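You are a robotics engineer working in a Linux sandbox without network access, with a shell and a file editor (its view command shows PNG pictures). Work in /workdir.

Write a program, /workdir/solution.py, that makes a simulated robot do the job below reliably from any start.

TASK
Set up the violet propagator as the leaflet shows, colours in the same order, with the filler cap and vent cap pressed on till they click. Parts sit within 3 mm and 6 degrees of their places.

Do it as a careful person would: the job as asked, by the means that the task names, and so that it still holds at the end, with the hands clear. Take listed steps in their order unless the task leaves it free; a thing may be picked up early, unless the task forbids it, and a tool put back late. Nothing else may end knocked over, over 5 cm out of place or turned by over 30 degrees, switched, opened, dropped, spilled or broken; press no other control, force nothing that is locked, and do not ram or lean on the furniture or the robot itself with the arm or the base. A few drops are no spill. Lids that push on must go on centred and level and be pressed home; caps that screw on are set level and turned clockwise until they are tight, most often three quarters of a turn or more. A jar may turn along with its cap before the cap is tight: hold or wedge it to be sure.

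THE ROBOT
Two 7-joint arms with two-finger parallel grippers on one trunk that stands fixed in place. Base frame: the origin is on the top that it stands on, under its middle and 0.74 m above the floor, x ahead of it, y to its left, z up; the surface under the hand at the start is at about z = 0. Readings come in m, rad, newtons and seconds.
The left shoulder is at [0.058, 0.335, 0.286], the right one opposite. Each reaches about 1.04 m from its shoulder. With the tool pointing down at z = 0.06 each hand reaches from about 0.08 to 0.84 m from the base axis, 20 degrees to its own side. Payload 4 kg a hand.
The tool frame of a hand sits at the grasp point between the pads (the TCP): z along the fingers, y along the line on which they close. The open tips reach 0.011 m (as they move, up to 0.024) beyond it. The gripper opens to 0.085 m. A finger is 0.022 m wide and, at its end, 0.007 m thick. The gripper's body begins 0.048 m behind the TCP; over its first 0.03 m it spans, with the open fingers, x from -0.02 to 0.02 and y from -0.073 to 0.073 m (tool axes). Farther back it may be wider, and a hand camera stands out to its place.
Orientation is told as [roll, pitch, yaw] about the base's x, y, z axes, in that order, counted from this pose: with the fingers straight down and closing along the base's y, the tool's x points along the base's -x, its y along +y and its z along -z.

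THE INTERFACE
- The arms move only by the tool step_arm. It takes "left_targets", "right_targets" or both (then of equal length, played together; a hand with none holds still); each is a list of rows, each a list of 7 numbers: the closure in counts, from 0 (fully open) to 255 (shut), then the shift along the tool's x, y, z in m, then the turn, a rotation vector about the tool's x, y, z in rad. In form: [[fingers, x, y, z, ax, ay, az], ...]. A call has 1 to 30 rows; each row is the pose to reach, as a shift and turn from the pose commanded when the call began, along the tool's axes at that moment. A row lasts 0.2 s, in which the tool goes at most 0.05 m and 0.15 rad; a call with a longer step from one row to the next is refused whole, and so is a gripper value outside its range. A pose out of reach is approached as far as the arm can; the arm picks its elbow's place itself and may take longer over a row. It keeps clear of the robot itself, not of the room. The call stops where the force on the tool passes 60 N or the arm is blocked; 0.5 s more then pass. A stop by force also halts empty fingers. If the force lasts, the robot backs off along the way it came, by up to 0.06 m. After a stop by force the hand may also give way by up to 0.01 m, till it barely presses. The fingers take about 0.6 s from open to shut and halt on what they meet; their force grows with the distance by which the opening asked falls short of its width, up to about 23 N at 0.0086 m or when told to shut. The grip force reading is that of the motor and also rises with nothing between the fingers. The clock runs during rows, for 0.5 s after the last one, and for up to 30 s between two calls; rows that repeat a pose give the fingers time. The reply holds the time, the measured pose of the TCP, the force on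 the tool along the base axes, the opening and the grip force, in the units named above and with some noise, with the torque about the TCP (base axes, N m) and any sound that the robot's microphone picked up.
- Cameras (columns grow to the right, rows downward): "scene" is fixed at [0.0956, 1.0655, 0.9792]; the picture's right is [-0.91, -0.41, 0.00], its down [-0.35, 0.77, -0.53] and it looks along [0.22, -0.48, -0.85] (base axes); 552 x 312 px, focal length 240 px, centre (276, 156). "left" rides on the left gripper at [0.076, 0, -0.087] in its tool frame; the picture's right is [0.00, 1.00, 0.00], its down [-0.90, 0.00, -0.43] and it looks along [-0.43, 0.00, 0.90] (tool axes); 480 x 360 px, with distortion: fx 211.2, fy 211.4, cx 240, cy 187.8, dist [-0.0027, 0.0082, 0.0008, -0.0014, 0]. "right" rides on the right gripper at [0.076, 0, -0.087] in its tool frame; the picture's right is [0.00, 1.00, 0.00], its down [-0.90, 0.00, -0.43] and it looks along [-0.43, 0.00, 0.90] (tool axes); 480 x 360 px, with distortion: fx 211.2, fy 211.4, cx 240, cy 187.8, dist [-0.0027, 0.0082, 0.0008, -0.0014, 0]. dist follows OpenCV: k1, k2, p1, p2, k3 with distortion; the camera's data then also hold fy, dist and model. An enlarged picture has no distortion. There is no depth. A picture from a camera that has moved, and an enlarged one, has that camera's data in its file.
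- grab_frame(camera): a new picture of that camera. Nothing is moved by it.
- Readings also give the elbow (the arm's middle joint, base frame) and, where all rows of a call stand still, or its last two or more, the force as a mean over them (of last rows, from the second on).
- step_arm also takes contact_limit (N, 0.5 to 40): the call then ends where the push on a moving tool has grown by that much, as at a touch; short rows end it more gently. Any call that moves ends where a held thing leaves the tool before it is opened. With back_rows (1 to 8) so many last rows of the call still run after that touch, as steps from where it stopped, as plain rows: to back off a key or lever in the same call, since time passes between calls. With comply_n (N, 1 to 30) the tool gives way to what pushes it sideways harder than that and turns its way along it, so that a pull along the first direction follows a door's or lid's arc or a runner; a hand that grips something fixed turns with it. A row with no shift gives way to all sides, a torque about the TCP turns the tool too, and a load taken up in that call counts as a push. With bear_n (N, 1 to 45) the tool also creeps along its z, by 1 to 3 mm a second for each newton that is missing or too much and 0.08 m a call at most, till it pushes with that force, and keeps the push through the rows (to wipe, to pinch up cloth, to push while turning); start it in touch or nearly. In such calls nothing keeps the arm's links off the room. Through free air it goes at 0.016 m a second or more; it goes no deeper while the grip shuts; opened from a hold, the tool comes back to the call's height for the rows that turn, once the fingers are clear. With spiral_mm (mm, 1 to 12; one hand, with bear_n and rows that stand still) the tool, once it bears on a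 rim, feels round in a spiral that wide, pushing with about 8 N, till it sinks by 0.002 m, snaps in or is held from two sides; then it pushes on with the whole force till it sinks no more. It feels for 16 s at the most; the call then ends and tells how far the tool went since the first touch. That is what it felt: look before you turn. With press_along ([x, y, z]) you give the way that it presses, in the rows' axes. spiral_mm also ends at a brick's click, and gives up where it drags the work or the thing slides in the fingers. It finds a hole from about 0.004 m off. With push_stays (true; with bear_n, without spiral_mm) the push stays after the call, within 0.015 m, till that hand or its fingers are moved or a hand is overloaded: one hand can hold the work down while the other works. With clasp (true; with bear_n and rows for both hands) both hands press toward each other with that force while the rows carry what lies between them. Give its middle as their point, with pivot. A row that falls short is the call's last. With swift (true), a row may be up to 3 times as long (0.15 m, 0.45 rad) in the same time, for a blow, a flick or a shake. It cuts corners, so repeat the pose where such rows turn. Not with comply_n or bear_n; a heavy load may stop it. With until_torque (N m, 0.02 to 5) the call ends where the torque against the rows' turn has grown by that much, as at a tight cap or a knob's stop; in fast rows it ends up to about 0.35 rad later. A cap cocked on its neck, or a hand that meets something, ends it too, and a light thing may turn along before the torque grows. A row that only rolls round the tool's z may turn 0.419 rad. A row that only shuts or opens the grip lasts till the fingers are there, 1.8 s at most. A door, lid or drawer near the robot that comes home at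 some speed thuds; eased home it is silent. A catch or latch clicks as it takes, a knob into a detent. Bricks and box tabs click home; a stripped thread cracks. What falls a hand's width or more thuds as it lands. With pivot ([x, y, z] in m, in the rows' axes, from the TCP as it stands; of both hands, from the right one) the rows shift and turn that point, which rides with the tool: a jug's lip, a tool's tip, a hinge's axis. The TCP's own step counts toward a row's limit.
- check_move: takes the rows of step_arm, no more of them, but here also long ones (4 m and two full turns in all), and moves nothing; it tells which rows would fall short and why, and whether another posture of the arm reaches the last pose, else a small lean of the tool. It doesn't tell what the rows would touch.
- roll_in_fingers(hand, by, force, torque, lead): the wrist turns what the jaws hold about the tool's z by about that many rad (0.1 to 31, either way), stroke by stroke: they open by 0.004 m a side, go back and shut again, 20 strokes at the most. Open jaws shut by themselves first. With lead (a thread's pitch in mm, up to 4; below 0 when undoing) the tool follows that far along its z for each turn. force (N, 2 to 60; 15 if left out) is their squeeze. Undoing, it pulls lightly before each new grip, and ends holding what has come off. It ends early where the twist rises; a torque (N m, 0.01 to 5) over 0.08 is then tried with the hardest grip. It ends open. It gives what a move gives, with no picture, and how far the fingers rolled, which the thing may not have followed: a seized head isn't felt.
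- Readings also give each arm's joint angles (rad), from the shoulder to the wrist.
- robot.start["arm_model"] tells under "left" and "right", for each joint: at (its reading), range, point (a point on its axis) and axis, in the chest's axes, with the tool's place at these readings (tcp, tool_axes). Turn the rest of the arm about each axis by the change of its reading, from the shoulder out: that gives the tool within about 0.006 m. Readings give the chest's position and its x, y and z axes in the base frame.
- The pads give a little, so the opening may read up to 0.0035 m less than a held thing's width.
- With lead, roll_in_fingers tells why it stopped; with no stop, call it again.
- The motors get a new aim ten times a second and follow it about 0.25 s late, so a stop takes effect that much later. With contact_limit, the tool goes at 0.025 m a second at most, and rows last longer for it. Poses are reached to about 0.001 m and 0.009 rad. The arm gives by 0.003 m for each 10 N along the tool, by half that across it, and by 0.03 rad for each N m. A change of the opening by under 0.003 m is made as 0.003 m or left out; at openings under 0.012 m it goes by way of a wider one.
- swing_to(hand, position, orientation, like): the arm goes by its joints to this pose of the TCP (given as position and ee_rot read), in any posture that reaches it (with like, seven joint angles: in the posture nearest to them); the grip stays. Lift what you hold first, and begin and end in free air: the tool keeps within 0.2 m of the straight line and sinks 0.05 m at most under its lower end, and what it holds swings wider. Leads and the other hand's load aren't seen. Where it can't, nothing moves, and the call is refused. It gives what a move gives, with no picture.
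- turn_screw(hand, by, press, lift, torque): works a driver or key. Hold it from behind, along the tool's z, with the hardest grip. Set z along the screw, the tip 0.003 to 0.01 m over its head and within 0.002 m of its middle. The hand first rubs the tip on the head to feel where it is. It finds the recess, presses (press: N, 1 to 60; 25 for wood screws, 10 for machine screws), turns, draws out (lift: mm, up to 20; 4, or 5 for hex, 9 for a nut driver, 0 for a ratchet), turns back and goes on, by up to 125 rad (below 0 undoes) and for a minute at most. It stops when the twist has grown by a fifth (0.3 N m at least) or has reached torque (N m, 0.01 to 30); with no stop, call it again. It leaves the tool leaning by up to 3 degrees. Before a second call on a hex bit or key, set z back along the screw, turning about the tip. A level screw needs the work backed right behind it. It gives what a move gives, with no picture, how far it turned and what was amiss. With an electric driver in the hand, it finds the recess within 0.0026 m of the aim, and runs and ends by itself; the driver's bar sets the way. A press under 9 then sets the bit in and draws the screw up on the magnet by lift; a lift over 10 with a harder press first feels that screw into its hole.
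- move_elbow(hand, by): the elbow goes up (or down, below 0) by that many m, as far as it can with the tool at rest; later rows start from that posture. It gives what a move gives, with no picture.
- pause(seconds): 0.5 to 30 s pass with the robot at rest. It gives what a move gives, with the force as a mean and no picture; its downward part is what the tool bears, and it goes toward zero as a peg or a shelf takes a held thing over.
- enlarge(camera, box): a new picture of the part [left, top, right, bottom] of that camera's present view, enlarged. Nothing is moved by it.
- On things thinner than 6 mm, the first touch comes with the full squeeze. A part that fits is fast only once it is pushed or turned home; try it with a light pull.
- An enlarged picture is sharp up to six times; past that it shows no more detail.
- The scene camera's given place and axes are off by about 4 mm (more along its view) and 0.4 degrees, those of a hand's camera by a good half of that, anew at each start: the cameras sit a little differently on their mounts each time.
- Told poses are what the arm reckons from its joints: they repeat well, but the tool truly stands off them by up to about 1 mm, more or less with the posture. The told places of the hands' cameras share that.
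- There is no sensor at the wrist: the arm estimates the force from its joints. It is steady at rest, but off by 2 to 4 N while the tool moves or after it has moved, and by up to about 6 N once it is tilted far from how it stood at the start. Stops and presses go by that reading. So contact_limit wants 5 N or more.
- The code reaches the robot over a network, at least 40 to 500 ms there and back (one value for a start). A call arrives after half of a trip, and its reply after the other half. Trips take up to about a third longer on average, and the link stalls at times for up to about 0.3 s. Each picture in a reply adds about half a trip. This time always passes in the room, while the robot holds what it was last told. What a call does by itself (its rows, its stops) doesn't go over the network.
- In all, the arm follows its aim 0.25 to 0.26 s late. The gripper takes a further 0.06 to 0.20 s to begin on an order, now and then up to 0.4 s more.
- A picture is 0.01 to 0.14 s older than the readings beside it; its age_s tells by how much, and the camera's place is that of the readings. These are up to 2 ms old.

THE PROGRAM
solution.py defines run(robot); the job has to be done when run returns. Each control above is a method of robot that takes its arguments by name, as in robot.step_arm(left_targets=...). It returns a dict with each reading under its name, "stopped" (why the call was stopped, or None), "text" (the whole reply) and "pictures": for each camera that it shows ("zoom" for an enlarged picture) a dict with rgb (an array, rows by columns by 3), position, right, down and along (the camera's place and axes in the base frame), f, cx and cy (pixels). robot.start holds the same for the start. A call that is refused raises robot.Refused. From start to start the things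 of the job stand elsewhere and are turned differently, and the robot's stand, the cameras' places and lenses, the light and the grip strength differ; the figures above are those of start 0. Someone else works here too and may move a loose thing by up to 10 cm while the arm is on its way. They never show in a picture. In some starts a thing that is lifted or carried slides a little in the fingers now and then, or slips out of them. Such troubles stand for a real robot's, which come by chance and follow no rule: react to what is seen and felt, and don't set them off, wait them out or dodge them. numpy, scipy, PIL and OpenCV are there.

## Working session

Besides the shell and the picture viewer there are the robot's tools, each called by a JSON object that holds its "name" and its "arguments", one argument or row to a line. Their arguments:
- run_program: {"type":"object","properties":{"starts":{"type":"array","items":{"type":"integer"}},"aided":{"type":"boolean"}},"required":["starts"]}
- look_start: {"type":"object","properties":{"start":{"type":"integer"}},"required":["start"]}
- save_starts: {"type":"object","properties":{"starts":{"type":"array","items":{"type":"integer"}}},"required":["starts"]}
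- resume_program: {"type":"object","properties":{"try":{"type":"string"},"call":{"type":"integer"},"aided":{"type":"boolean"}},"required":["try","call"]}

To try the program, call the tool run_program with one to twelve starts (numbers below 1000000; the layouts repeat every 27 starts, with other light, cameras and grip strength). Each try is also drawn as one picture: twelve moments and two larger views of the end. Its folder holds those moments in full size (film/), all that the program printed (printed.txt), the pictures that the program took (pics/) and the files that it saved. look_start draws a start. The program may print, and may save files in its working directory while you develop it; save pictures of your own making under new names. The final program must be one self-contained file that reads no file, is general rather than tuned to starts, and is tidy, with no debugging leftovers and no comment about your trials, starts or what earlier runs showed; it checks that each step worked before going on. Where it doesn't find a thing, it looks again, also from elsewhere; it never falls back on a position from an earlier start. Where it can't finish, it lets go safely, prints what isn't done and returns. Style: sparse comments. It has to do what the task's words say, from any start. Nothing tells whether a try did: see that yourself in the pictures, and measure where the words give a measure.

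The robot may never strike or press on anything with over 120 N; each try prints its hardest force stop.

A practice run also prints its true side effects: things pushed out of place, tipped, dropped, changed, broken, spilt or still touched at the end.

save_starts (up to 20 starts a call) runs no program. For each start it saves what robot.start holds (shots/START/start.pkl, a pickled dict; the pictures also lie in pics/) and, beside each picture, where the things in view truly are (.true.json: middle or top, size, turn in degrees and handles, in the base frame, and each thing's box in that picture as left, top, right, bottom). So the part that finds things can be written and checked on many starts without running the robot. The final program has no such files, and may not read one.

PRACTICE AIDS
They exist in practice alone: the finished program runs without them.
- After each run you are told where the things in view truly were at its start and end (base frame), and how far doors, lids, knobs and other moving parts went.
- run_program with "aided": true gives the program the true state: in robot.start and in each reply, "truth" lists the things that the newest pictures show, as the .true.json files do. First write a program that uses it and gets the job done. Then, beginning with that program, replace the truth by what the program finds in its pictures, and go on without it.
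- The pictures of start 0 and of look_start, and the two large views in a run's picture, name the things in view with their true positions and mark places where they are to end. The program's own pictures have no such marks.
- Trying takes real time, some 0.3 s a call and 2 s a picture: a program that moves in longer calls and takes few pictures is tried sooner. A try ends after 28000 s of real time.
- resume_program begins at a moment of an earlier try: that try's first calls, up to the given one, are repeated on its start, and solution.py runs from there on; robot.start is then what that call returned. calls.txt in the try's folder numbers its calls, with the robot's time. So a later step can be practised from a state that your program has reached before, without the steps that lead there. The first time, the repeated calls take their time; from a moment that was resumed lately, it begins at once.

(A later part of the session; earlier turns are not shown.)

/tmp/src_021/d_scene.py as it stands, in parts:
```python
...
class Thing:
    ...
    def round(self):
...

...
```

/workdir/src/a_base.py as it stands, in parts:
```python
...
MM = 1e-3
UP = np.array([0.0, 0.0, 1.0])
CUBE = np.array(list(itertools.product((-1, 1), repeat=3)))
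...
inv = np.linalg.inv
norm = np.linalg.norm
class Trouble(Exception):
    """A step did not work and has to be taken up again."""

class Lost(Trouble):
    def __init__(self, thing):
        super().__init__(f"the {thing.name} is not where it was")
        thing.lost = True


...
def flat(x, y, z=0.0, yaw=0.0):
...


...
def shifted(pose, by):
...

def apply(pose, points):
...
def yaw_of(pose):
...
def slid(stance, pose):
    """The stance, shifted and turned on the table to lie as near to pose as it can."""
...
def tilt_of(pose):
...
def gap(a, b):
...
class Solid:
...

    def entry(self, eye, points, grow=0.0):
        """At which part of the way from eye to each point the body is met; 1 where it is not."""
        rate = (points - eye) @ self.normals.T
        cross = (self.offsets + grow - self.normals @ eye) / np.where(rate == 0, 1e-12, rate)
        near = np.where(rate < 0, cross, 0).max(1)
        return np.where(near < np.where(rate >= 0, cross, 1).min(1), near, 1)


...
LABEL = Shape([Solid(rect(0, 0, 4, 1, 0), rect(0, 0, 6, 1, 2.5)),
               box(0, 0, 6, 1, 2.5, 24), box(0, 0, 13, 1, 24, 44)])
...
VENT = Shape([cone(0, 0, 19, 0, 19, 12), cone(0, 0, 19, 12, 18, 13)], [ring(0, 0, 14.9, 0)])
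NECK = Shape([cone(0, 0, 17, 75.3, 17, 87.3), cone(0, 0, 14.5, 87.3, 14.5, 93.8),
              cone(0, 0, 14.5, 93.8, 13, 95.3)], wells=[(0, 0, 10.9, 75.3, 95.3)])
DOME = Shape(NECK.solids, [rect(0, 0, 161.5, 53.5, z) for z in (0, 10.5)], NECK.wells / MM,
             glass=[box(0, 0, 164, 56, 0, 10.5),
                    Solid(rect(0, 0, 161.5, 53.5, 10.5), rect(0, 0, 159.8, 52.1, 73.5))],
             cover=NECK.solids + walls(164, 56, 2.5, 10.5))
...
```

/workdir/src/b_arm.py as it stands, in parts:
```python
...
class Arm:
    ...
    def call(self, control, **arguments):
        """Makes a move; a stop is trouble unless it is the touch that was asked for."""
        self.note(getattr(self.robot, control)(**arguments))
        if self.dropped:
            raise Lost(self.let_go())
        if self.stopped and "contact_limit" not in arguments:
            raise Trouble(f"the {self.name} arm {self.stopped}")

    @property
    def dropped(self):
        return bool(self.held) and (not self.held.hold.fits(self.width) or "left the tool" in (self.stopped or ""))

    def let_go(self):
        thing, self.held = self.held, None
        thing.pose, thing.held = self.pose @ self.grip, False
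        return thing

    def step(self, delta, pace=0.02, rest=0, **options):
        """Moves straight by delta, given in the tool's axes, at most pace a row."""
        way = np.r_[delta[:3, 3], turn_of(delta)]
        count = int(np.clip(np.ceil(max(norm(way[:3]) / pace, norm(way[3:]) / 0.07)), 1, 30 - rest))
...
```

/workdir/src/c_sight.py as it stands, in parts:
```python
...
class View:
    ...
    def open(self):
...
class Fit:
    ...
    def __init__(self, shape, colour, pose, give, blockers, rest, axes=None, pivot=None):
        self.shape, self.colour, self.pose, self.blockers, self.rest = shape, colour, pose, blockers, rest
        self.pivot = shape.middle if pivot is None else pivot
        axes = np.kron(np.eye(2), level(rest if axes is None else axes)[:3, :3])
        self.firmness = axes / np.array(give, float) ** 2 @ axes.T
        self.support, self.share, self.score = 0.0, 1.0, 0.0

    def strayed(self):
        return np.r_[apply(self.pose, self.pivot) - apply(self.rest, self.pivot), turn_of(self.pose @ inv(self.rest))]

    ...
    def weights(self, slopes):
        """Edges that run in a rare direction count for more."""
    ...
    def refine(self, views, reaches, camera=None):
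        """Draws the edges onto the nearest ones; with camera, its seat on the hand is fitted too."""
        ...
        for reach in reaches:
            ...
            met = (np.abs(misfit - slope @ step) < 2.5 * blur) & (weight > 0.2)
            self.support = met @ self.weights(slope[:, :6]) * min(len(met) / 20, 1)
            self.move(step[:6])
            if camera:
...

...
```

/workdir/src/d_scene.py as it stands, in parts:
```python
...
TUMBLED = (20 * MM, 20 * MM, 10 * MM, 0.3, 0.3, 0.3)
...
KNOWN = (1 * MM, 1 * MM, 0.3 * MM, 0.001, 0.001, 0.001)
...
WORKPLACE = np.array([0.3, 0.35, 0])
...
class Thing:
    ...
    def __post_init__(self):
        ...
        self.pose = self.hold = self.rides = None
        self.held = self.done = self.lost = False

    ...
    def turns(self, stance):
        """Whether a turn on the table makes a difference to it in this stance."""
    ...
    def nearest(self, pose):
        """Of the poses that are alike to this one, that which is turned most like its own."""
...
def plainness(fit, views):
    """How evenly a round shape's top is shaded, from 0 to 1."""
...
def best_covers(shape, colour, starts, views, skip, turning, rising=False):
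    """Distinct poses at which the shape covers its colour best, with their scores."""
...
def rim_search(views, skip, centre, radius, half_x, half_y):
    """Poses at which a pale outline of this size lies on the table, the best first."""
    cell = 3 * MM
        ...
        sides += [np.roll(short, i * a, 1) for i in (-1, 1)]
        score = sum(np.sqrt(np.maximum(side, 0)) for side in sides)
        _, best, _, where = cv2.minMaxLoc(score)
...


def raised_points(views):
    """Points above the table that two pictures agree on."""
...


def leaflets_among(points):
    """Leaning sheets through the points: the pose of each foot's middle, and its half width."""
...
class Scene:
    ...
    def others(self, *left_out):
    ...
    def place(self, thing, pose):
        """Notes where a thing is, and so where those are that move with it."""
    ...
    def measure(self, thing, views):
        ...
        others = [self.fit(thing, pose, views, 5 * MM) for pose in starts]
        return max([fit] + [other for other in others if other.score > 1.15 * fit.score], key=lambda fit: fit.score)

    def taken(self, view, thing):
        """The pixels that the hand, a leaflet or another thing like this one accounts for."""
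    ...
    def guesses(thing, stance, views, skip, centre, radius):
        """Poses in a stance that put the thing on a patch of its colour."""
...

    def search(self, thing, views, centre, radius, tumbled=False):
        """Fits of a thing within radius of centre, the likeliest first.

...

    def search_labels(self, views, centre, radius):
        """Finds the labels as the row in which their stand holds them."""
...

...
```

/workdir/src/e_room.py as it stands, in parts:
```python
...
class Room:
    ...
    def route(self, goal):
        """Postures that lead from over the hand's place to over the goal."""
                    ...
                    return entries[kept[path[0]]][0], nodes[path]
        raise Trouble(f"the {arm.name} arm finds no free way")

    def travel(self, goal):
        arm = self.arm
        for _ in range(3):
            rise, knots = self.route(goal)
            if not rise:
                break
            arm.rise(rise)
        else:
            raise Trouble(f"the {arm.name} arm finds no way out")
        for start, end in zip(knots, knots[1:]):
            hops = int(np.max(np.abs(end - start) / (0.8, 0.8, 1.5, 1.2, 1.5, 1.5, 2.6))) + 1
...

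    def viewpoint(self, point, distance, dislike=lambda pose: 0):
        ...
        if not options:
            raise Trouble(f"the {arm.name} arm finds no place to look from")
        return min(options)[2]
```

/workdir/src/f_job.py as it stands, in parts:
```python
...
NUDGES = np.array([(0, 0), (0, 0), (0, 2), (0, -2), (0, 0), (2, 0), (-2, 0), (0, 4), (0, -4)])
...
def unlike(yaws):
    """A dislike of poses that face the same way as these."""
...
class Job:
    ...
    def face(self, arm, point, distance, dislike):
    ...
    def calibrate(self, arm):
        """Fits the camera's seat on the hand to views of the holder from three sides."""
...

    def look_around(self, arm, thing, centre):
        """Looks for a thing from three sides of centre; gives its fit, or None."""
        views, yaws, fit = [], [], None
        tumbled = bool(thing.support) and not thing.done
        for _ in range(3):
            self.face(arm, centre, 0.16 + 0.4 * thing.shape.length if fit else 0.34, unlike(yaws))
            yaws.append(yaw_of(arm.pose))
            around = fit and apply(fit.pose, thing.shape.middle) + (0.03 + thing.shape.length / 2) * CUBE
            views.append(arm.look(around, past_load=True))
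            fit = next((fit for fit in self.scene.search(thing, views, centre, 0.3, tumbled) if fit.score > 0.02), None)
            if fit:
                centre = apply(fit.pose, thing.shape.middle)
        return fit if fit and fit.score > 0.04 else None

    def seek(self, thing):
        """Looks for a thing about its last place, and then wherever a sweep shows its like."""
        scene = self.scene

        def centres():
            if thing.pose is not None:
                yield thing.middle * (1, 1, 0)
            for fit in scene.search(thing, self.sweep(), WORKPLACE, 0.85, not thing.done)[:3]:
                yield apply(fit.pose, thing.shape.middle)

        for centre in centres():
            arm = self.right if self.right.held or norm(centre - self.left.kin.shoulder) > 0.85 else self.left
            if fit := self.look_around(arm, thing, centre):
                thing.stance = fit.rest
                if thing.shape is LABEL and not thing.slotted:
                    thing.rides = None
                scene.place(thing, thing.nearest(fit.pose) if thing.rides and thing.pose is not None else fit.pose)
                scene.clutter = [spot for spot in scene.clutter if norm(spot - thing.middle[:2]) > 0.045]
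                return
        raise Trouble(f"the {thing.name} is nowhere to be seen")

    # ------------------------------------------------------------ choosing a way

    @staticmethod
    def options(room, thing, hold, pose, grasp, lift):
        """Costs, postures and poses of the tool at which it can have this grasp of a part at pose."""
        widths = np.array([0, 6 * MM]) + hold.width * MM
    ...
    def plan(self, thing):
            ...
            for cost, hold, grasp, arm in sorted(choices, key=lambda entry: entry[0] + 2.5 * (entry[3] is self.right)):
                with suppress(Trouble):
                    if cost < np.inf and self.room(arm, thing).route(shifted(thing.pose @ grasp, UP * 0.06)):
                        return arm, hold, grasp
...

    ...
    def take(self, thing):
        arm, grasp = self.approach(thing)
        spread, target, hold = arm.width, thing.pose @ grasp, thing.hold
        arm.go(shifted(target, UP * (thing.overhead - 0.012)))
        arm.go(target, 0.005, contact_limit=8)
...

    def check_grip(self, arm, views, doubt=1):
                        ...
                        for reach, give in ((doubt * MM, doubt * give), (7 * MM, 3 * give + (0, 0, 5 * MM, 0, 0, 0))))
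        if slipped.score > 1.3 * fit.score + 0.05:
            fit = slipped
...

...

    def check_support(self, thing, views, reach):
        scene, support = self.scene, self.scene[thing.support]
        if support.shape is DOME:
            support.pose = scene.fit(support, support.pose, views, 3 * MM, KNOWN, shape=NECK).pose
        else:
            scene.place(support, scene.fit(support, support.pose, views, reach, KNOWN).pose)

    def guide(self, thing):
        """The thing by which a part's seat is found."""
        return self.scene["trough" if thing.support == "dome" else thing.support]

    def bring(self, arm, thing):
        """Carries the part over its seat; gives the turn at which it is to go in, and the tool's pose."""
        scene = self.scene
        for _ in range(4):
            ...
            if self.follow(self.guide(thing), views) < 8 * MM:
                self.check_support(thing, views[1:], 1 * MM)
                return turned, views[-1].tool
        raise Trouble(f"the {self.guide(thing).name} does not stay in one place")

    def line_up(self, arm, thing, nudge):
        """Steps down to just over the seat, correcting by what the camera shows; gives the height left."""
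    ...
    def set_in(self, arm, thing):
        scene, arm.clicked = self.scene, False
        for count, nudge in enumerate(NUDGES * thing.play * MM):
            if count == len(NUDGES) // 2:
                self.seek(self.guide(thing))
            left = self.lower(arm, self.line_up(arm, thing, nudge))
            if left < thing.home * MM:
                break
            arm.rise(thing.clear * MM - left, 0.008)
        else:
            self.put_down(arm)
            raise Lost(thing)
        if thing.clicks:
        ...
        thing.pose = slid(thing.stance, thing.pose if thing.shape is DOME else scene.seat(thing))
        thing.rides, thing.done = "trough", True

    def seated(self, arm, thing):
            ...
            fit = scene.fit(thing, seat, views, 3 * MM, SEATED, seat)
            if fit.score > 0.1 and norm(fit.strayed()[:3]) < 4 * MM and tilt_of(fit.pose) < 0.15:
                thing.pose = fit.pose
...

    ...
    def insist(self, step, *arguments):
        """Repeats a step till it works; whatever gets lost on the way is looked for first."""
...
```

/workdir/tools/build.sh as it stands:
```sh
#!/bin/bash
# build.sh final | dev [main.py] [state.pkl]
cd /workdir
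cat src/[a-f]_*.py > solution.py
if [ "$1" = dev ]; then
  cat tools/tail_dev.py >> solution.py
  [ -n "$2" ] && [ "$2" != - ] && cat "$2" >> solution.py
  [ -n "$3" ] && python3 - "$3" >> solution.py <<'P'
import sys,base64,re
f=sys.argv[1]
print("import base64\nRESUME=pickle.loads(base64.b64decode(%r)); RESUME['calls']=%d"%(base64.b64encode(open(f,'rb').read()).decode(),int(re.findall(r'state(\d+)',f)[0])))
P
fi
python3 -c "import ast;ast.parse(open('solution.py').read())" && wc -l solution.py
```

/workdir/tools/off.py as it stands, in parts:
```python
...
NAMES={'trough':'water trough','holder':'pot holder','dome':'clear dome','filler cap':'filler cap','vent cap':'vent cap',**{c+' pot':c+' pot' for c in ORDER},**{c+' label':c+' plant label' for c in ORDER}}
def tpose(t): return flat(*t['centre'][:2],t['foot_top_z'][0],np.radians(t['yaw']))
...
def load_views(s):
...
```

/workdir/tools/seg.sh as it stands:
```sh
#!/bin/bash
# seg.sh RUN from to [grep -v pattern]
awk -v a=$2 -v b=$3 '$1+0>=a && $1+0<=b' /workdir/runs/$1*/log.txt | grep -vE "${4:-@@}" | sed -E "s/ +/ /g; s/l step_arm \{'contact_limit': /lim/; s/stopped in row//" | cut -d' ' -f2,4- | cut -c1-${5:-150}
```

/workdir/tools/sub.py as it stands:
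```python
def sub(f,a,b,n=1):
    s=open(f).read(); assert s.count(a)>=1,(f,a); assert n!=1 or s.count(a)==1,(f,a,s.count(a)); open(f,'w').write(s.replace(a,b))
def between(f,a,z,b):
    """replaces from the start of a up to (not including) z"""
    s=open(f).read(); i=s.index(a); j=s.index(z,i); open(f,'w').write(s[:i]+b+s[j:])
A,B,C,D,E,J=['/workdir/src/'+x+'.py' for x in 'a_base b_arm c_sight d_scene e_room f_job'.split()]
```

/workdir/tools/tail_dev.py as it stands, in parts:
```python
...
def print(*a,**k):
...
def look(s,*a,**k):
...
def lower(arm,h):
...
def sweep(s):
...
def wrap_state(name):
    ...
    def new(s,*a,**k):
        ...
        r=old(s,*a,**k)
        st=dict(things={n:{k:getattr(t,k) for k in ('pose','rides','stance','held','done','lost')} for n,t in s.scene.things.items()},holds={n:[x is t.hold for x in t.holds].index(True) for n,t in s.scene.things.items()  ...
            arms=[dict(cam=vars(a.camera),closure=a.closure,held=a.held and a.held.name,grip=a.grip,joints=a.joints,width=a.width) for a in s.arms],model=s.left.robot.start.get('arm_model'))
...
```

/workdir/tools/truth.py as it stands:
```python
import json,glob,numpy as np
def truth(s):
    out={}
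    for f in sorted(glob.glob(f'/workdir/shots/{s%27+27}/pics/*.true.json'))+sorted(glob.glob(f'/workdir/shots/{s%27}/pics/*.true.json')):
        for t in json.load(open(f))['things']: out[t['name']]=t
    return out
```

```bash
cd /workdir; tools/seg.sh 022_start122 250 280; tools/seg.sh 022_start130 305 330
```

```text
250 fit#238 holder sup 0.91 col 0.83 at [217.8,560.7,4.3] -166.4 chg [0.4,-0.1,0.][-0.,0.,-0.] seat [0.4,-0.1,0.2][0.,-0.,-0.]
250 fit#239 yellow label sup 0.94 col 0.76 at [160.2,585.1,46.6] -165.8 chg [2.1,-1.2,2.3][-0.9,-1.9,0.6] seat [2.1,-1.2,2.3][-0.9,-1.9,0.6]
250 SEAT yellow label True
250 STATE after set_in yellow label
250 PLAN purple label left hold 0 yaw -76 pitch 26 inpart 26 0.3s
256 measure#240 stand score 0.55 sup 0.82 col 1.00 at [316.2,359.8,-0.3] 104.1 tilt 0 chg [-0.3,-0.2,0.1][0.,0.,0.2]
256 fit#247 purple label sup 0.95 col 0.97 at [312.8,379.8,8.] 104.4 chg [0.3,-1.6,-0.][-0.3,-0.2,0.2] 
258 lim8} moved [1.4,0.1,-26.3] z 61.4 F [-1.,-0.9,2.4] w 22.1 
259 fit#248 purple label sup 0.95 col 0.86 at [312.2,379.8,8.] 104.2 chg [0.1,0.5,-0.][0.8,-0.2,-0.1] 
262 fit#249 purple label sup 0.80 col 0.93 at [314.4,379.9,43.4] 104.5 chg [0.2,-0.1,0.6][-0.1,-0.1,-0.1] 
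262 fit#250 purple label sup 0.96 col 0.67 at [314.4,380.3,49.] 104.3 chg [0.6,-0.2,6.2][-0.3,-0.,-0.3] 
262 GRIP purple label [3.2,0.1,-5.3] [-0.4,0.,0.1]
262 STATE after take purple label
267 fit#251 purple label sup 0.93 col 0.86 at [96.,567.9,80.3] -166.1 chg [-0.,0.,0.1][-0.1,-0.,-0.] seat [-1.4,0.4,36.][0.3,0.,0.3]
267 fit#252 purple label sup 0.90 col 0.73 at [95.7,568.,83.1] -166.1 chg [0.2,-0.2,3.][-0.4,-0.,-0.1] seat [-1.2,0.1,38.8][0.1,0.,0.2]
267 GRIP purple label [0.,-0.1,-0.1] [-0.1,0.,-0.]
267 measure#253 holder score 1.00 sup 1.00 col 1.00 at [217.9,560.,4.3] -166.3 tilt 0 chg [0.,0.7,0.][0.1,-0.2,0.]
267 fit#254 holder sup 1.00 col 1.00 at [217.9,560.1,4.1] -166.3 chg [-0.1,-0.1,-0.2][-0.1,0.1,-0.] seat [-0.1,-0.1,-0.][0.,-0.,-0.]
269 fit#255 purple label sup 0.85 col 0.85 at [94.6,567.,62.1] -166.4 chg [-0.1,0.1,-0.1][-0.,-0.,0.] seat [0.3,0.3,18.][-0.,-0.1,-0.]
269 fit#256 purple label sup 0.70 col 1.00 at [95.2,567.,55.2] -166.2 chg [-0.7,0.2,-7.][-0.,-0.1,0.2] seat [-0.3,0.4,11.][-0.,-0.2,0.1]
269 GRIP purple label [-0.1,-0.1,0.] [0.,0.,-0.]
269 fit#257 holder sup 0.85 col 1.00 at [217.9,560.3,4.] -166.4 chg [0.,-0.2,-0.1][0.,0.,-0.] seat [0.,-0.2,-0.1][0.,-0.,-0.]
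271 fit#258 purple label sup 0.93 col 0.83 at [95.2,568.,60.4] -166.4 chg [0.,-0.1,0.1][0.1,-0.,-0.1] seat [-0.6,-0.3,16.4][0.,-0.2,-0.]
271 fit#259 purple label sup 0.86 col 0.75 at [94.9,567.7,62.9] -166.5 chg [0.4,0.1,2.6][0.3,-0.2,-0.2] seat [-0.2,-0.2,18.9][0.3,-0.4,-0.2]
271 GRIP purple label [0.,0.1,-0.1] [0.,0.,0.1]
271 fit#260 holder sup 0.85 col 1.00 at [217.9,560.4,4.] -166.4 chg [0.,-0.1,-0.][0.,0.,-0.] seat [0.,-0.,-0.1][0.,-0.,-0.]
272 lim6} moved [-0.2,0.1,-10.4] z 97.3 F [-0.3,0.,1.5] w 2.1 TOUCH12
272 LEFT 6.0 of 16.4 purple label
275 fit#261 holder sup 1.00 col 1.00 at [218.,560.3,4.2] -166.4 chg [-0.1,0.1,0.2][-0.,-0.,-0.] seat [-0.1,0.1,0.1][0.,-0.,-0.]
275 fit#262 purple label sup 0.90 col 0.97 at [93.5,567.6,43.6] -167.0 chg [1.3,-0.3,-0.7][-0.7,-2.6,-0.6] seat [1.3,-0.3,-0.7][-0.7,-2.6,-0.6]
275 SEAT purple label True
275 STATE after set_in purple label
275 PLAN filler cap left hold 0 yaw -21 pitch 0 inpart 0 0.9s
280 measure#263 filler cap score 0.83 sup 0.94 col 0.99 at [266.5,725.8,0.2] 97.0 tilt 0 chg [-0.6,-0.,-0.2][-0.1,-0.,-1.8]
308 lim6} moved [0.8,0.,-3.1] z 149.5 F [-0.6,-1.2,-3.] w 32.9 TOUCH6
308 LEFT 6.8 of 9.9 dome
314 fit#318 dome sup 0.47 col 1.00 at [376.7,586.2,109.9] 91.7 chg [0.2,0.2,0.3][0.6,-0.1,-0.1] seat [-0.,0.3,70.][-0.,0.8,179.8]
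314 fit#319 dome sup 0.81 col 1.00 at [373.7,586.1,109.8] 91.9 chg [0.2,3.2,0.2][2.2,-0.1,0.1] seat [0.,-2.6,69.9][0.,-3.5,-179.9]
314 GRIP dome [-0.1,-0.,-0.1] [0.1,-2.2,-0.1]
314 measure#320 trough score 0.67 sup 0.88 col 1.00 at [376.5,586.4,-0.3] -88.3 tilt 0 chg [-0.2,0.1,-0.2][0.,0.,-0.1]
314 fit#329 trough sup 0.93 col 1.00 at [376.5,586.4,-0.3] -88.3 chg [-0.,0.,0.][-0.,-0.,0.] 
319 lim6} moved [-0.2,0.3,-9.1] z 143.5 F [-1.2,-2.,-5.1] w 32.9 TOUCH12
319 LEFT 0.7 of 9.8 dome
323 fit#330 dome sup 0.74 col 1.00 at [376.7,586.6,40.3] 91.5 chg [0.1,-0.2,0.7][0.3,-0.1,-0.3] seat [-0.1,0.2,0.7][0.1,0.4,179.7]
323 SEAT dome True
323 STATE after set_in dome
323 PLAN vent cap left hold 0 yaw -49 pitch -34 inpart 34 1.2s
328 measure#331 vent cap score 0.83 sup 0.96 col 0.87 at [272.,442.1,0.5] 69.0 tilt 0 chg [-1.5,1.3,0.6][0.,0.1,-1.7]
330 lim8} moved [-0.5,-1.1,-20.] z 28.7 F [1.3,0.,0.1] w 57.6 
```

```bash
cd /workdir; tools/seg.sh 022_start130 288 308; tools/seg.sh 022_start122 378 400
```

```text
290 measure#294 dome score 0.40 sup 0.74 col 1.00 at [266.7,1011.9,0.3] 6.8 tilt 0 chg [-2.2,1.6,0.2][0.3,-0.1,0.]
292 lim8} moved [-0.4,1.1,-27.9] z 103.0 F [-0.2,-1.4,-1.] w 53.3 
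293 fit#303 dome sup 0.83 col 1.00 at [266.4,1012.,0.2] 7.0 chg [-0.3,0.1,-0.1][0.1,0.1,0.2] 
296 fit#304 dome sup 0.64 col 1.00 at [267.5,1011.3,35.5] 6.8 chg [0.2,-0.8,0.4][-0.1,-0.2,-0.1] 
296 fit#305 dome sup 0.65 col 1.00 at [267.5,1011.3,35.5] 6.8 chg [0.2,-0.8,0.4][-0.1,-0.2,-0.1] 
296 GRIP dome [0.6,0.1,-0.5] [0.2,0.1,0.1]
296 STATE after take dome
303 fit#306 dome sup 0.72 col 1.00 at [377.,585.9,109.5] 92.8 chg [0.,0.4,-0.5][0.1,0.,0.] seat [-0.1,0.4,69.5][0.2,0.2,-179.6]
303 fit#307 dome sup 0.72 col 1.00 at [377.,585.9,109.5] 92.8 chg [0.,0.4,-0.5][0.1,0.,0.] seat [-0.1,0.4,69.5][0.2,0.2,-179.6]
303 GRIP dome [-0.3,-0.,0.5] [-0.,-0.1,0.]
303 measure#308 trough score 0.64 sup 0.86 col 1.00 at [376.3,586.2,-0.2] -88.2 tilt 0 chg [-0.4,-0.2,-0.1][0.1,0.,-0.6]
303 fit#317 trough sup 0.92 col 1.00 at [376.4,586.2,-0.1] -88.2 chg [-0.,0.,0.1][-0.1,-0.,0.] 
308 lim6} moved [0.8,0.,-3.1] z 149.5 F [-0.6,-1.2,-3.] w 32.9 TOUCH6
308 LEFT 6.8 of 9.9 dome
378 fit#333 dome sup 0.75 col 1.00 at [361.2,1062.8,0.2] 5.1 chg [0.1,-0.4,-0.][-0.1,-0.1,0.2] 
381 fit#334 dome sup 0.72 col 1.00 at [362.3,1063.1,36.6] 5.2 chg [-0.7,0.8,0.8][0.3,0.4,0.1] 
381 fit#335 dome sup 0.72 col 1.00 at [362.3,1063.1,36.6] 5.2 chg [-0.7,0.8,0.8][0.3,0.4,0.1] 
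381 GRIP dome [0.6,-0.2,-0.5] [0.4,0.3,0.1]
381 STATE after take dome
387 fit#336 dome sup 0.73 col 1.00 at [218.6,560.,110.6] -166.5 chg [-0.,0.3,0.3][0.2,0.,-0.] seat [-0.7,-0.3,70.5][0.4,0.,-0.1]
387 fit#337 dome sup 0.73 col 1.00 at [218.6,560.,110.6] -166.5 chg [-0.,0.3,0.4][0.2,0.,-0.] seat [-0.7,-0.3,70.5][0.4,0.,-0.1]
387 GRIP dome [0.1,-0.,-0.3] [0.,0.2,0.]
387 measure#338 trough score 0.21 sup 0.59 col 1.00 at [217.8,561.2,-0.3] -166.5 tilt 0 chg [-0.2,-1.6,-0.5][0.,-0.,-0.1]
387 fit#345 trough sup 0.57 col 1.00 at [217.8,561.2,-0.3] -166.5 chg [0.,0.,0.][0.,0.,-0.] 
394 lim6} moved [-0.2,0.,-5.6] z 149.3 F [0.,1.,-1.4] w 32.8 TOUCH8
394 LEFT 7.7 of 13.3 dome
400 fit#346 dome sup 0.49 col 1.00 at [218.4,562.8,109.2] -166.3 chg [-0.1,-1.1,-0.4][-0.9,0.1,0.2] seat [-1.,-1.3,69.5][-0.8,0.1,0.2]
400 fit#347 dome sup 0.77 col 1.00 at [218.2,564.1,109.5] -166.5 chg [-0.2,-2.5,-0.][-1.7,0.1,-0.] seat [-1.1,-2.7,69.8][-1.7,0.2,-0.]
400 GRIP dome [-0.1,-0.,-0.] [0.1,-1.7,0.1]
400 measure#348 trough score 0.26 sup 0.64 col 1.00 at [217.7,560.8,-0.3] -166.6 tilt 0 chg [0.1,0.4,0.][-0.1,-0.,-0.]
400 fit#355 trough sup 0.63 col 1.00 at [217.8,560.7,-0.2] -166.6 chg [-0.,0.,0.][0.1,0.,0.] 
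```

```bash
cd /workdir; python3 - <<'E'
import glob,re,numpy as np,collections
R=collections.defaultdict(list)
for f in sorted(glob.glob('runs/02[012]*/log.txt')):
    L=open(f).read().splitlines()
    for i,l in enumerate(L):
        if ' SEAT ' in l:
            m=re.search(r' fit#\d+ (.*?) sup (\S+) col (\S+).*chg \[(.*?)\]\[(.*?)\]',L[i-1])
            if m: R[m[1].split()[-1]].append([float(m[2]),float(m[3])]+[abs(float(x)) for x in (m[4]+','+m[5]).split(',')])
for k,v in R.items(): v=np.array(v); print(k,len(v),'min',v[:,:2].min(0),'max',v[:,2:].max(0),'med',np.median(v[:,2:],0).round(1))
E
```

```text
dome 6 min [0.74 1.  ] max [0.5 0.9 0.8 0.4 0.2 0.3] med [0.2 0.4 0.6 0.2 0.2 0.1]
cap 5 min [0.83 0.87] max [0.8 3.1 0.6 0.5 0.4 1. ] med [0.2 0.4 0.3 0.1 0.1 0.4]
holder 9 min [0.8  0.99] max [1.  2.7 0.7 0.5 0.2 0.4] med [0.3 0.4 0.4 0.2 0.1 0.2]
pot 33 min [0.75 0.65] max [1.3 1.8 1.9 0.7 0.5 2.1] med [0.4 0.3 0.8 0.2 0.2 0.3]
label 21 min [0.86 0.37] max [2.5 3.3 2.5 1.7 2.6 1.8] med [0.6 0.3 0.6 0.5 0.5 0.2]
```

```bash
cd /workdir; python3 - <<'E'
exec(open('/workdir/tools/sub.py').read())
sub(A,'''class Lost(Trouble):''','''class NoWay(Trouble):
    """An arm cannot get where it should."""


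class Lost(Trouble):''')
sub(A,'''    def entry(self, eye, points, grow=0.0):''','''    def distance(self, points):
        return (points @ self.normals.T - self.offsets).max(1)

    def entry(self, eye, points, grow=0.0):''')
sub(C,'self.support, self.share, self.score = 0.0, 1.0, 0.0','self.hits, self.support, self.share, self.score = 0, 0.0, 1.0, 0.0')
sub(C,'''            self.support = met @ self.weights(slope[:, :6]) * min(len(met) / 20, 1)
''','''            self.hits, self.support = met.sum(), met @ self.weights(slope[:, :6]) * min(len(met) / 20, 1)
''')
sub(C,'''    def strayed(self):''','''    @property
    def middle(self):
        return apply(self.pose, self.shape.middle)

    def strayed(self):''')
sub(D,'''        return max([fit] + [other for other in others if other.score > 1.15 * fit.score], key=lambda fit: fit.score)''',
'''        better = [other for other in others if other.score > 1.15 * fit.score and other.hits > fit.hits]
        return max([fit] + better, key=lambda fit: fit.score)''')
sub(D,'''    """Poses at which a pale outline of this size lies on the table, the best first."""''','''    """Distinct poses at which a pale outline of this size may lie on the table."""''')
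between(D,'        score = sum(np.sqrt(np.maximum(side, 0))','def raised_points','''        score = sum(np.log(np.maximum(side, 0) + 0.002) for side in sides)
        for _ in range(3):
            _, best, _, where = cv2.minMaxLoc(score)
            cv2.circle(score, where, 12, -99, -1)
            x, y = (cv2.invertAffineTransform(rotation) @ (*where, 1) - count) * cell + centre[:2]
            found.append((best, flat(x, y, 0, np.radians(degrees))))
    kept = []
    for _, pose in sorted(found, key=lambda entry: -entry[0]):
        if all(gap(pose, other) > 0.04 for other in kept):
            kept.append(pose)
    return kept


''')
between(D,'    def search(self, thing','    def search_labels','''    def plausibility(self, thing, fit):
        """Small if a tumbled part would hang in the air there, or lie where a strange thing stands."""
        points = apply(fit.pose, thing.shape.skin[::10])
        air = min([points[:, 2].min()] + [solid.distance(apply(inv(other.pose), points)).min()
                                          for other in self.others(thing) for solid in other.shape.bulk])
        strange = any(norm(spot - fit.middle[:2]) < 0.02 for spot in self.clutter)
        return (1 - 0.9 * strange) / (1 + (max(air, 0) / 0.01) ** 2)

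    def search(self, thing, views, centre, radius, tumbled=False):
        """Fits of a thing within radius of centre, the likeliest first.

        If it may have tumbled, it is also tried lying down and resting on other things.
        """
        shape, skip, fits = thing.shape, [self.taken(view, thing) for view in views], []
        for stance in thing.stances if tumbled else [thing.stance]:
            if shape is DOME:
                outlines = rim_search(views, skip, centre, radius + 0.18, 162 * MM, 54 * MM)[:int(2 + 15 * radius)]
                found = [(0.25, self.fit(thing, pose, views, 12 * MM).pose) for pose in outlines]
            else:
                starts = [pose for floor in ((0, 0.04, 0.11) if tumbled else (0,))
                          for pose in self.guesses(thing, shifted(stance, UP * floor), views, skip, centre, radius)]
                found = best_covers(shape, thing.colour, starts, views, skip, thing.turns(stance), tumbled)
            for score, pose in found:
                free = tumbled and self.fit(thing, pose, views, 8 * MM, TUMBLED, pose)
                pose = slid(stance, free.pose if tumbled else pose)
                fit = self.fit(thing, pose, views, 6 * MM, rest=pose)
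                if tumbled and free.score > 1.3 * fit.score:
                    fit, free.rest = free, free.pose
                fit.score *= score * (plainness(fit, views) if shape is VENT and stance is thing.upright else 1)
                fit.score *= self.plausibility(thing, fit) if tumbled else 1
                fits.append(fit)
        return sorted(fits, key=lambda fit: -fit.score)

''')
sub(D,'self.held = self.done = self.lost = False','self.held = self.done = self.lost = self.upset = False')
sub(E,'''        raise Trouble(f"the {arm.name} arm finds no free way")''','''        raise NoWay(f"the {arm.name} arm finds no free way")''')
sub(E,'''            raise Trouble(f"the {arm.name} arm finds no place to look from")''','''            raise NoWay(f"the {arm.name} arm finds no place to look from")''')
sub(E,'''        for _ in range(3):
            rise, knots = self.route(goal)
            if not rise:
                break
            arm.rise(rise)
        else:
            raise Trouble(f"the {arm.name} arm finds no way out")
''','''        for _ in range(2):
            rise, knots = self.route(goal)
            if not rise:
                break
            arm.rise(rise)
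''')
between(J,'    def look_around(','    # ------------------------------------------------------------ choosing','''    def look_around(self, arm, thing, centre):
        """Looks for a thing about centre till close views from two more sides bear it out; gives its fit."""
        views, yaws, fit, agreed = [], [], None, 0
        while len(views) < (6 if fit else 3):
            spot, close = fit.middle if fit else centre, bool(fit)
            self.face(arm, spot, 0.16 + 0.4 * thing.shape.length if close else 0.34, unlike(yaws[-2:]))
            yaws.append(yaw_of(arm.pose))
            views.append(arm.look(spot + (0.03 + thing.shape.length / 2) * CUBE if close else None, past_load=True))
            fits = [fit for fit in self.scene.search(thing, views, centre, 0.3, thing.upset) if fit.score > 0.02]
            fit = max(fits, key=lambda fit: fit.score / (0.04 + norm(fit.middle - centre) ** 2), default=None)
            agreed = agreed + 1 if close and fit and norm(fit.middle - spot) < 0.04 else 0
            if agreed >= 2 and fit.score > 0.035:
                return fit
        return None

    def seek(self, thing):
        """Looks for a thing about its last place, and then wherever a sweep shows its like."""
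        scene = self.scene

        def centres():
            if thing.pose is not None:
                yield thing.middle * (1, 1, 0)
            for fit in scene.search(thing, self.sweep(), WORKPLACE, 0.85, thing.upset)[:3]:
                yield fit.middle

        for centre in centres():
            for arm in self.arms[::-1] if self.right.held else self.arms:
                with suppress(NoWay):
                    if not (fit := self.look_around(arm, thing, centre)):
                        break
                    thing.stance = fit.rest
                    if thing.shape is LABEL and not thing.slotted:
                        thing.rides = None
                    scene.place(thing, thing.nearest(fit.pose) if thing.rides and thing.pose is not None else fit.pose)
                    scene.clutter = [spot for spot in scene.clutter if norm(spot - thing.middle[:2]) > 0.045]
                    return
        thing.upset = bool(thing.support) and not thing.done
        raise Trouble(f"the {thing.name} is nowhere to be seen")

''')
sub(J,'''                    with suppress(Trouble):
                    self.calibrate(arm)'''[4:],'''                with suppress(NoWay):
                    self.calibrate(arm)''')
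sub(J,'''                with suppress(Trouble):
                    if cost < np.inf''','''                with suppress(NoWay):
                    if cost < np.inf''')
sub(J,'''        spread, target, hold = arm.width, thing.pose @ grasp, thing.hold
''','''        spread, target, hold, thing.upset = arm.width, thing.pose @ grasp, thing.hold, True
''')
sub(J,'''        if slipped.score > 1.3 * fit.score + 0.05:''','''        if slipped.score > 1.3 * fit.score + 0.05 and slipped.strayed()[2] < 1.5 * MM:''')
between(J,'    def check_support(','    def guide(','''    def check_support(self, thing, views, reach):
        """Measures what the part goes on; gives whether that is there."""
        scene, support = self.scene, self.scene[thing.support]
        if support.shape is DOME:
            fit = scene.fit(support, support.pose, views, 3 * MM, KNOWN, shape=NECK)
        else:
            fit = scene.fit(support, support.pose, views, reach, KNOWN)
        if fit.support > 0.35 and support.shape is DOME:
            support.pose = fit.pose
        elif fit.support > 0.35:
            scene.place(support, fit.pose)
        return fit.support > 0.35

''')
sub(J,'''                self.check_support(thing, views[1:], 1 * MM)
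                return turned, views[-1].tool
''','''                if not self.check_support(thing, views[1:], 1 * MM):
                    raise Lost(self.guide(thing))
                return turned, views[-1].tool
''')
between(J,'        for count, nudge in enumerate(','        else:\n            self.put_down','''        for count, nudge in enumerate(NUDGES * thing.play * MM):
            left = self.lower(arm, self.line_up(arm, thing, nudge))
            touched = arm.stopped
            if touched and left < thing.home * MM:
                break
            arm.rise(thing.clear * MM - left, 0.008)
            if not touched or count == len(NUDGES) // 2:
                self.seek(self.guide(thing))
''')
sub(J,'thing.rides, thing.done = "trough", True','thing.rides, thing.done, thing.upset = "trough", True, False')
sub(J,'''            if fit.score > 0.1 and norm(fit.strayed()[:3]) < 4 * MM and tilt_of(fit.pose) < 0.15:''','''            proud = np.abs(apply(fit.pose, thing.shape.corners) - apply(seat, thing.shape.corners))[:, 2].max()
            if fit.score > 0.1 and norm(fit.strayed()[:2]) < 4 * MM and proud < 3.5 * MM and tilt_of(fit.pose) < 0.15:''')
sub('/workdir/tools/tail_dev.py',"('pose','rides','stance','held','done','lost')","('pose','rides','stance','held','done','lost','upset')")
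E
cat > tools/t_dome.py <<'E'
import sys,re,time; sys.path.insert(0,'/workdir/tools')
from off import *
for s in map(int,sys.argv[1:]):
    t0=time.time(); cam,V=load_views(s); sc=Scene(); sc.leaflets=leaflets_among(raised_points(V)); T=truth(s%27)
    for k,n in NAMES.items():
        if n in T and k!='dome': sc[k].pose=tpose(T[n])
    F=sc.search(sc['dome'],V,WORKPLACE,.85); tp=tpose(T['clear dome'])
    print(s,['%.3f@%.0f'%(f.score,gap(f.pose,tp)/MM) for f in F[:3]],'%.0fs'%(time.time()-t0),flush=True)
E
OMP_NUM_THREADS=1 python3 tools/t_dome.py 122 4 21 9 115 6 > /tmp/p1.txt 2>&1 & OMP_NUM_THREADS=1 python3 tools/t_dome.py 118 120 130 25 23 117 > /tmp/p2.txt 2>&1; wait; cat /tmp/p1.txt /tmp/p2.txt
```

```text
122 ['0.066@2', '0.010@1048', '0.008@1122'] 14s
4 ['0.043@9', '0.007@1131', '0.007@1061'] 14s
21 ['0.083@6', '0.027@1199', '0.014@1127'] 12s
9 ['0.052@2', '0.019@1655', '0.009@1455'] 12s
115 ['0.070@6', '0.013@30', '0.011@1418'] 13s
6 ['0.049@3', '0.015@25', '0.014@1240'] 13s
118 ['0.048@6', '0.008@1131', '0.007@881'] 15s
120 ['0.075@2', '0.017@858', '0.015@901'] 16s
130 ['0.080@4', '0.007@1115', '0.007@1335'] 13s
25 ['0.101@1', '0.022@29', '0.021@1314'] 14s
23 ['0.073@2', '0.024@23', '0.009@1149'] 13s
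117 ['0.049@6', '0.009@1140', '0.006@1348'] 12s
```

```bash
cd /workdir; grep STATE runs/022_start130/log.txt | awk '{printf "%s:%s_%s%s ", $1,$5,$6,$7}'; echo; cat > /tmp/main.py <<'E'
DROPS={'pink label':[(0,0,0,0)],'blue label':[(-.06,0,0,0)],'yellow label':[(-.004,0,0.02,0)]}
def MAIN(job):
    for n in ('pink label','blue label','yellow label'): job.insist(job.install,job.scene[n])
E
```

```text
47:prepare_ 58:take_holder 73:set_in_holder 84:take_pinkpot 95:set_in_pinkpot 107:take_bluepot 119:set_in_bluepot 132:take_yellowpot 144:set_in_yellowpot 156:take_purplepot 169:set_in_purplepot 181:take_pinklabel 193:set_in_pinklabel 204:take_bluelabel 217:set_in_bluelabel 229:take_yellowlabel 241:set_in_yellowlabel 252:take_purplelabel 263:set_in_purplelabel 274:take_fillercap 284:set_in_fillercap 296:take_dome 323:set_in_dome 334:take_ventcap 344:set_in_ventcap 
```

```bash
cd /workdir; tools/build.sh dev /tmp/main.py runs/022_start130/state169.pkl; ls runs/022_start130/
```

```text
2010 solution.py
calls.txt
film
film.png
fits.pkl
log.txt
pics
printed.txt
solution.py
state047.pkl
state058.pkl
state073.pkl
state084.pkl
state095.pkl
state107.pkl
state119.pkl
state132.pkl
state144.pkl
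state156.pkl
state169.pkl
state181.pkl
state193.pkl
state204.pkl
state217.pkl
state229.pkl
state241.pkl
state252.pkl
state263.pkl
state274.pkl
state284.pkl
state296.pkl
state323.pkl
state334.pkl
state344.pkl
survey.pkl
```

{"name": "resume_program", "arguments": {
  "try": "022_start130",
  "call": 169
}}

```text
start 130: the program ran to its end; ended at 821 s after 183 calls; force stops 0; side effects: none; picture: runs/023_start130/film.png
truly, at the start (base frame, m): water trough middle [0.375, 0.585, 0.024], turned -88.0 degrees; pot holder middle [0.315, 0.858, 0.034], turned -1.0 degrees; pink pot middle [0.108, 0.617, 0.037], turned 137.0 degrees; pink plant label middle [0.518, 0.323, 0.03], turned -110.0 degrees; blue pot middle [0.243, 0.578, 0.037], turned -20.0 degrees; blue plant label middle [0.546, 0.398, 0.03], turned -110.0 degrees; yellow pot middle [0.206, 0.213, 0.037], turned 12.0 degrees; yellow plant label middle [0.504, 0.286, 0.03], turned -110.0 degrees; purple pot middle [0.146, 0.495, 0.037], turned 126.0 degrees; purple plant label middle [0.531, 0.361, 0.03], turned -110.0 degrees; clear dome middle [0.265, 1.011, 0.048], turned -173.0 degrees; filler cap middle [0.204, 0.738, 0.008], turned 158.0 degrees; vent cap middle [0.271, 0.442, 0.007], turned -164.0 degrees; hanger hook middle [0.345, 0.065, 0.071], turned -90.0 degrees; hook block middle [0.345, 0.065, 0.01], turned -90.0 degrees; ant moat middle [0.235, 0.065, 0.013], turned -90.0 degrees
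truly, at the end (base frame, m): water trough middle [0.375, 0.585, 0.024], turned -88.0 degrees; pot holder middle [0.376, 0.586, 0.038], turned -88.0 degrees; pink pot middle [0.385, 0.704, 0.048], turned 117.0 degrees; blue pot middle [0.388, 0.635, 0.048], turned -33.0 degrees; blue plant label middle [0.505, 0.402, 0.001], turned -104.0 degrees; yellow pot middle [0.392, 0.539, 0.048], turned 77.0 degrees; purple pot middle [0.395, 0.468, 0.048], turned 93.0 degrees; clear dome middle [0.265, 1.011, 0.048], turned -173.0 degrees; filler cap middle [0.204, 0.738, 0.008], turned 158.0 degrees; vent cap middle [0.271, 0.442, 0.007], turned -164.0 degrees; nectar dish middle [0.3, -0.32, 0.048], turned -90.0 degrees
Trying again: the pink label is not where it was.
Trying again: the blue label is not where it was.
Trying again: the blue label is not where it was.
Trying again: the blue label is not where it was.
Trying again: the blue label is not where it was.
Trying again: the blue label is not where it was.
Trying again: the blue label is not where it was.
Trying again: the blue label is not where it was.
Trying again: the blue label is not where it was.
Not in place: blue label, yellow label, purple label, filler cap, dome, vent cap.
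```

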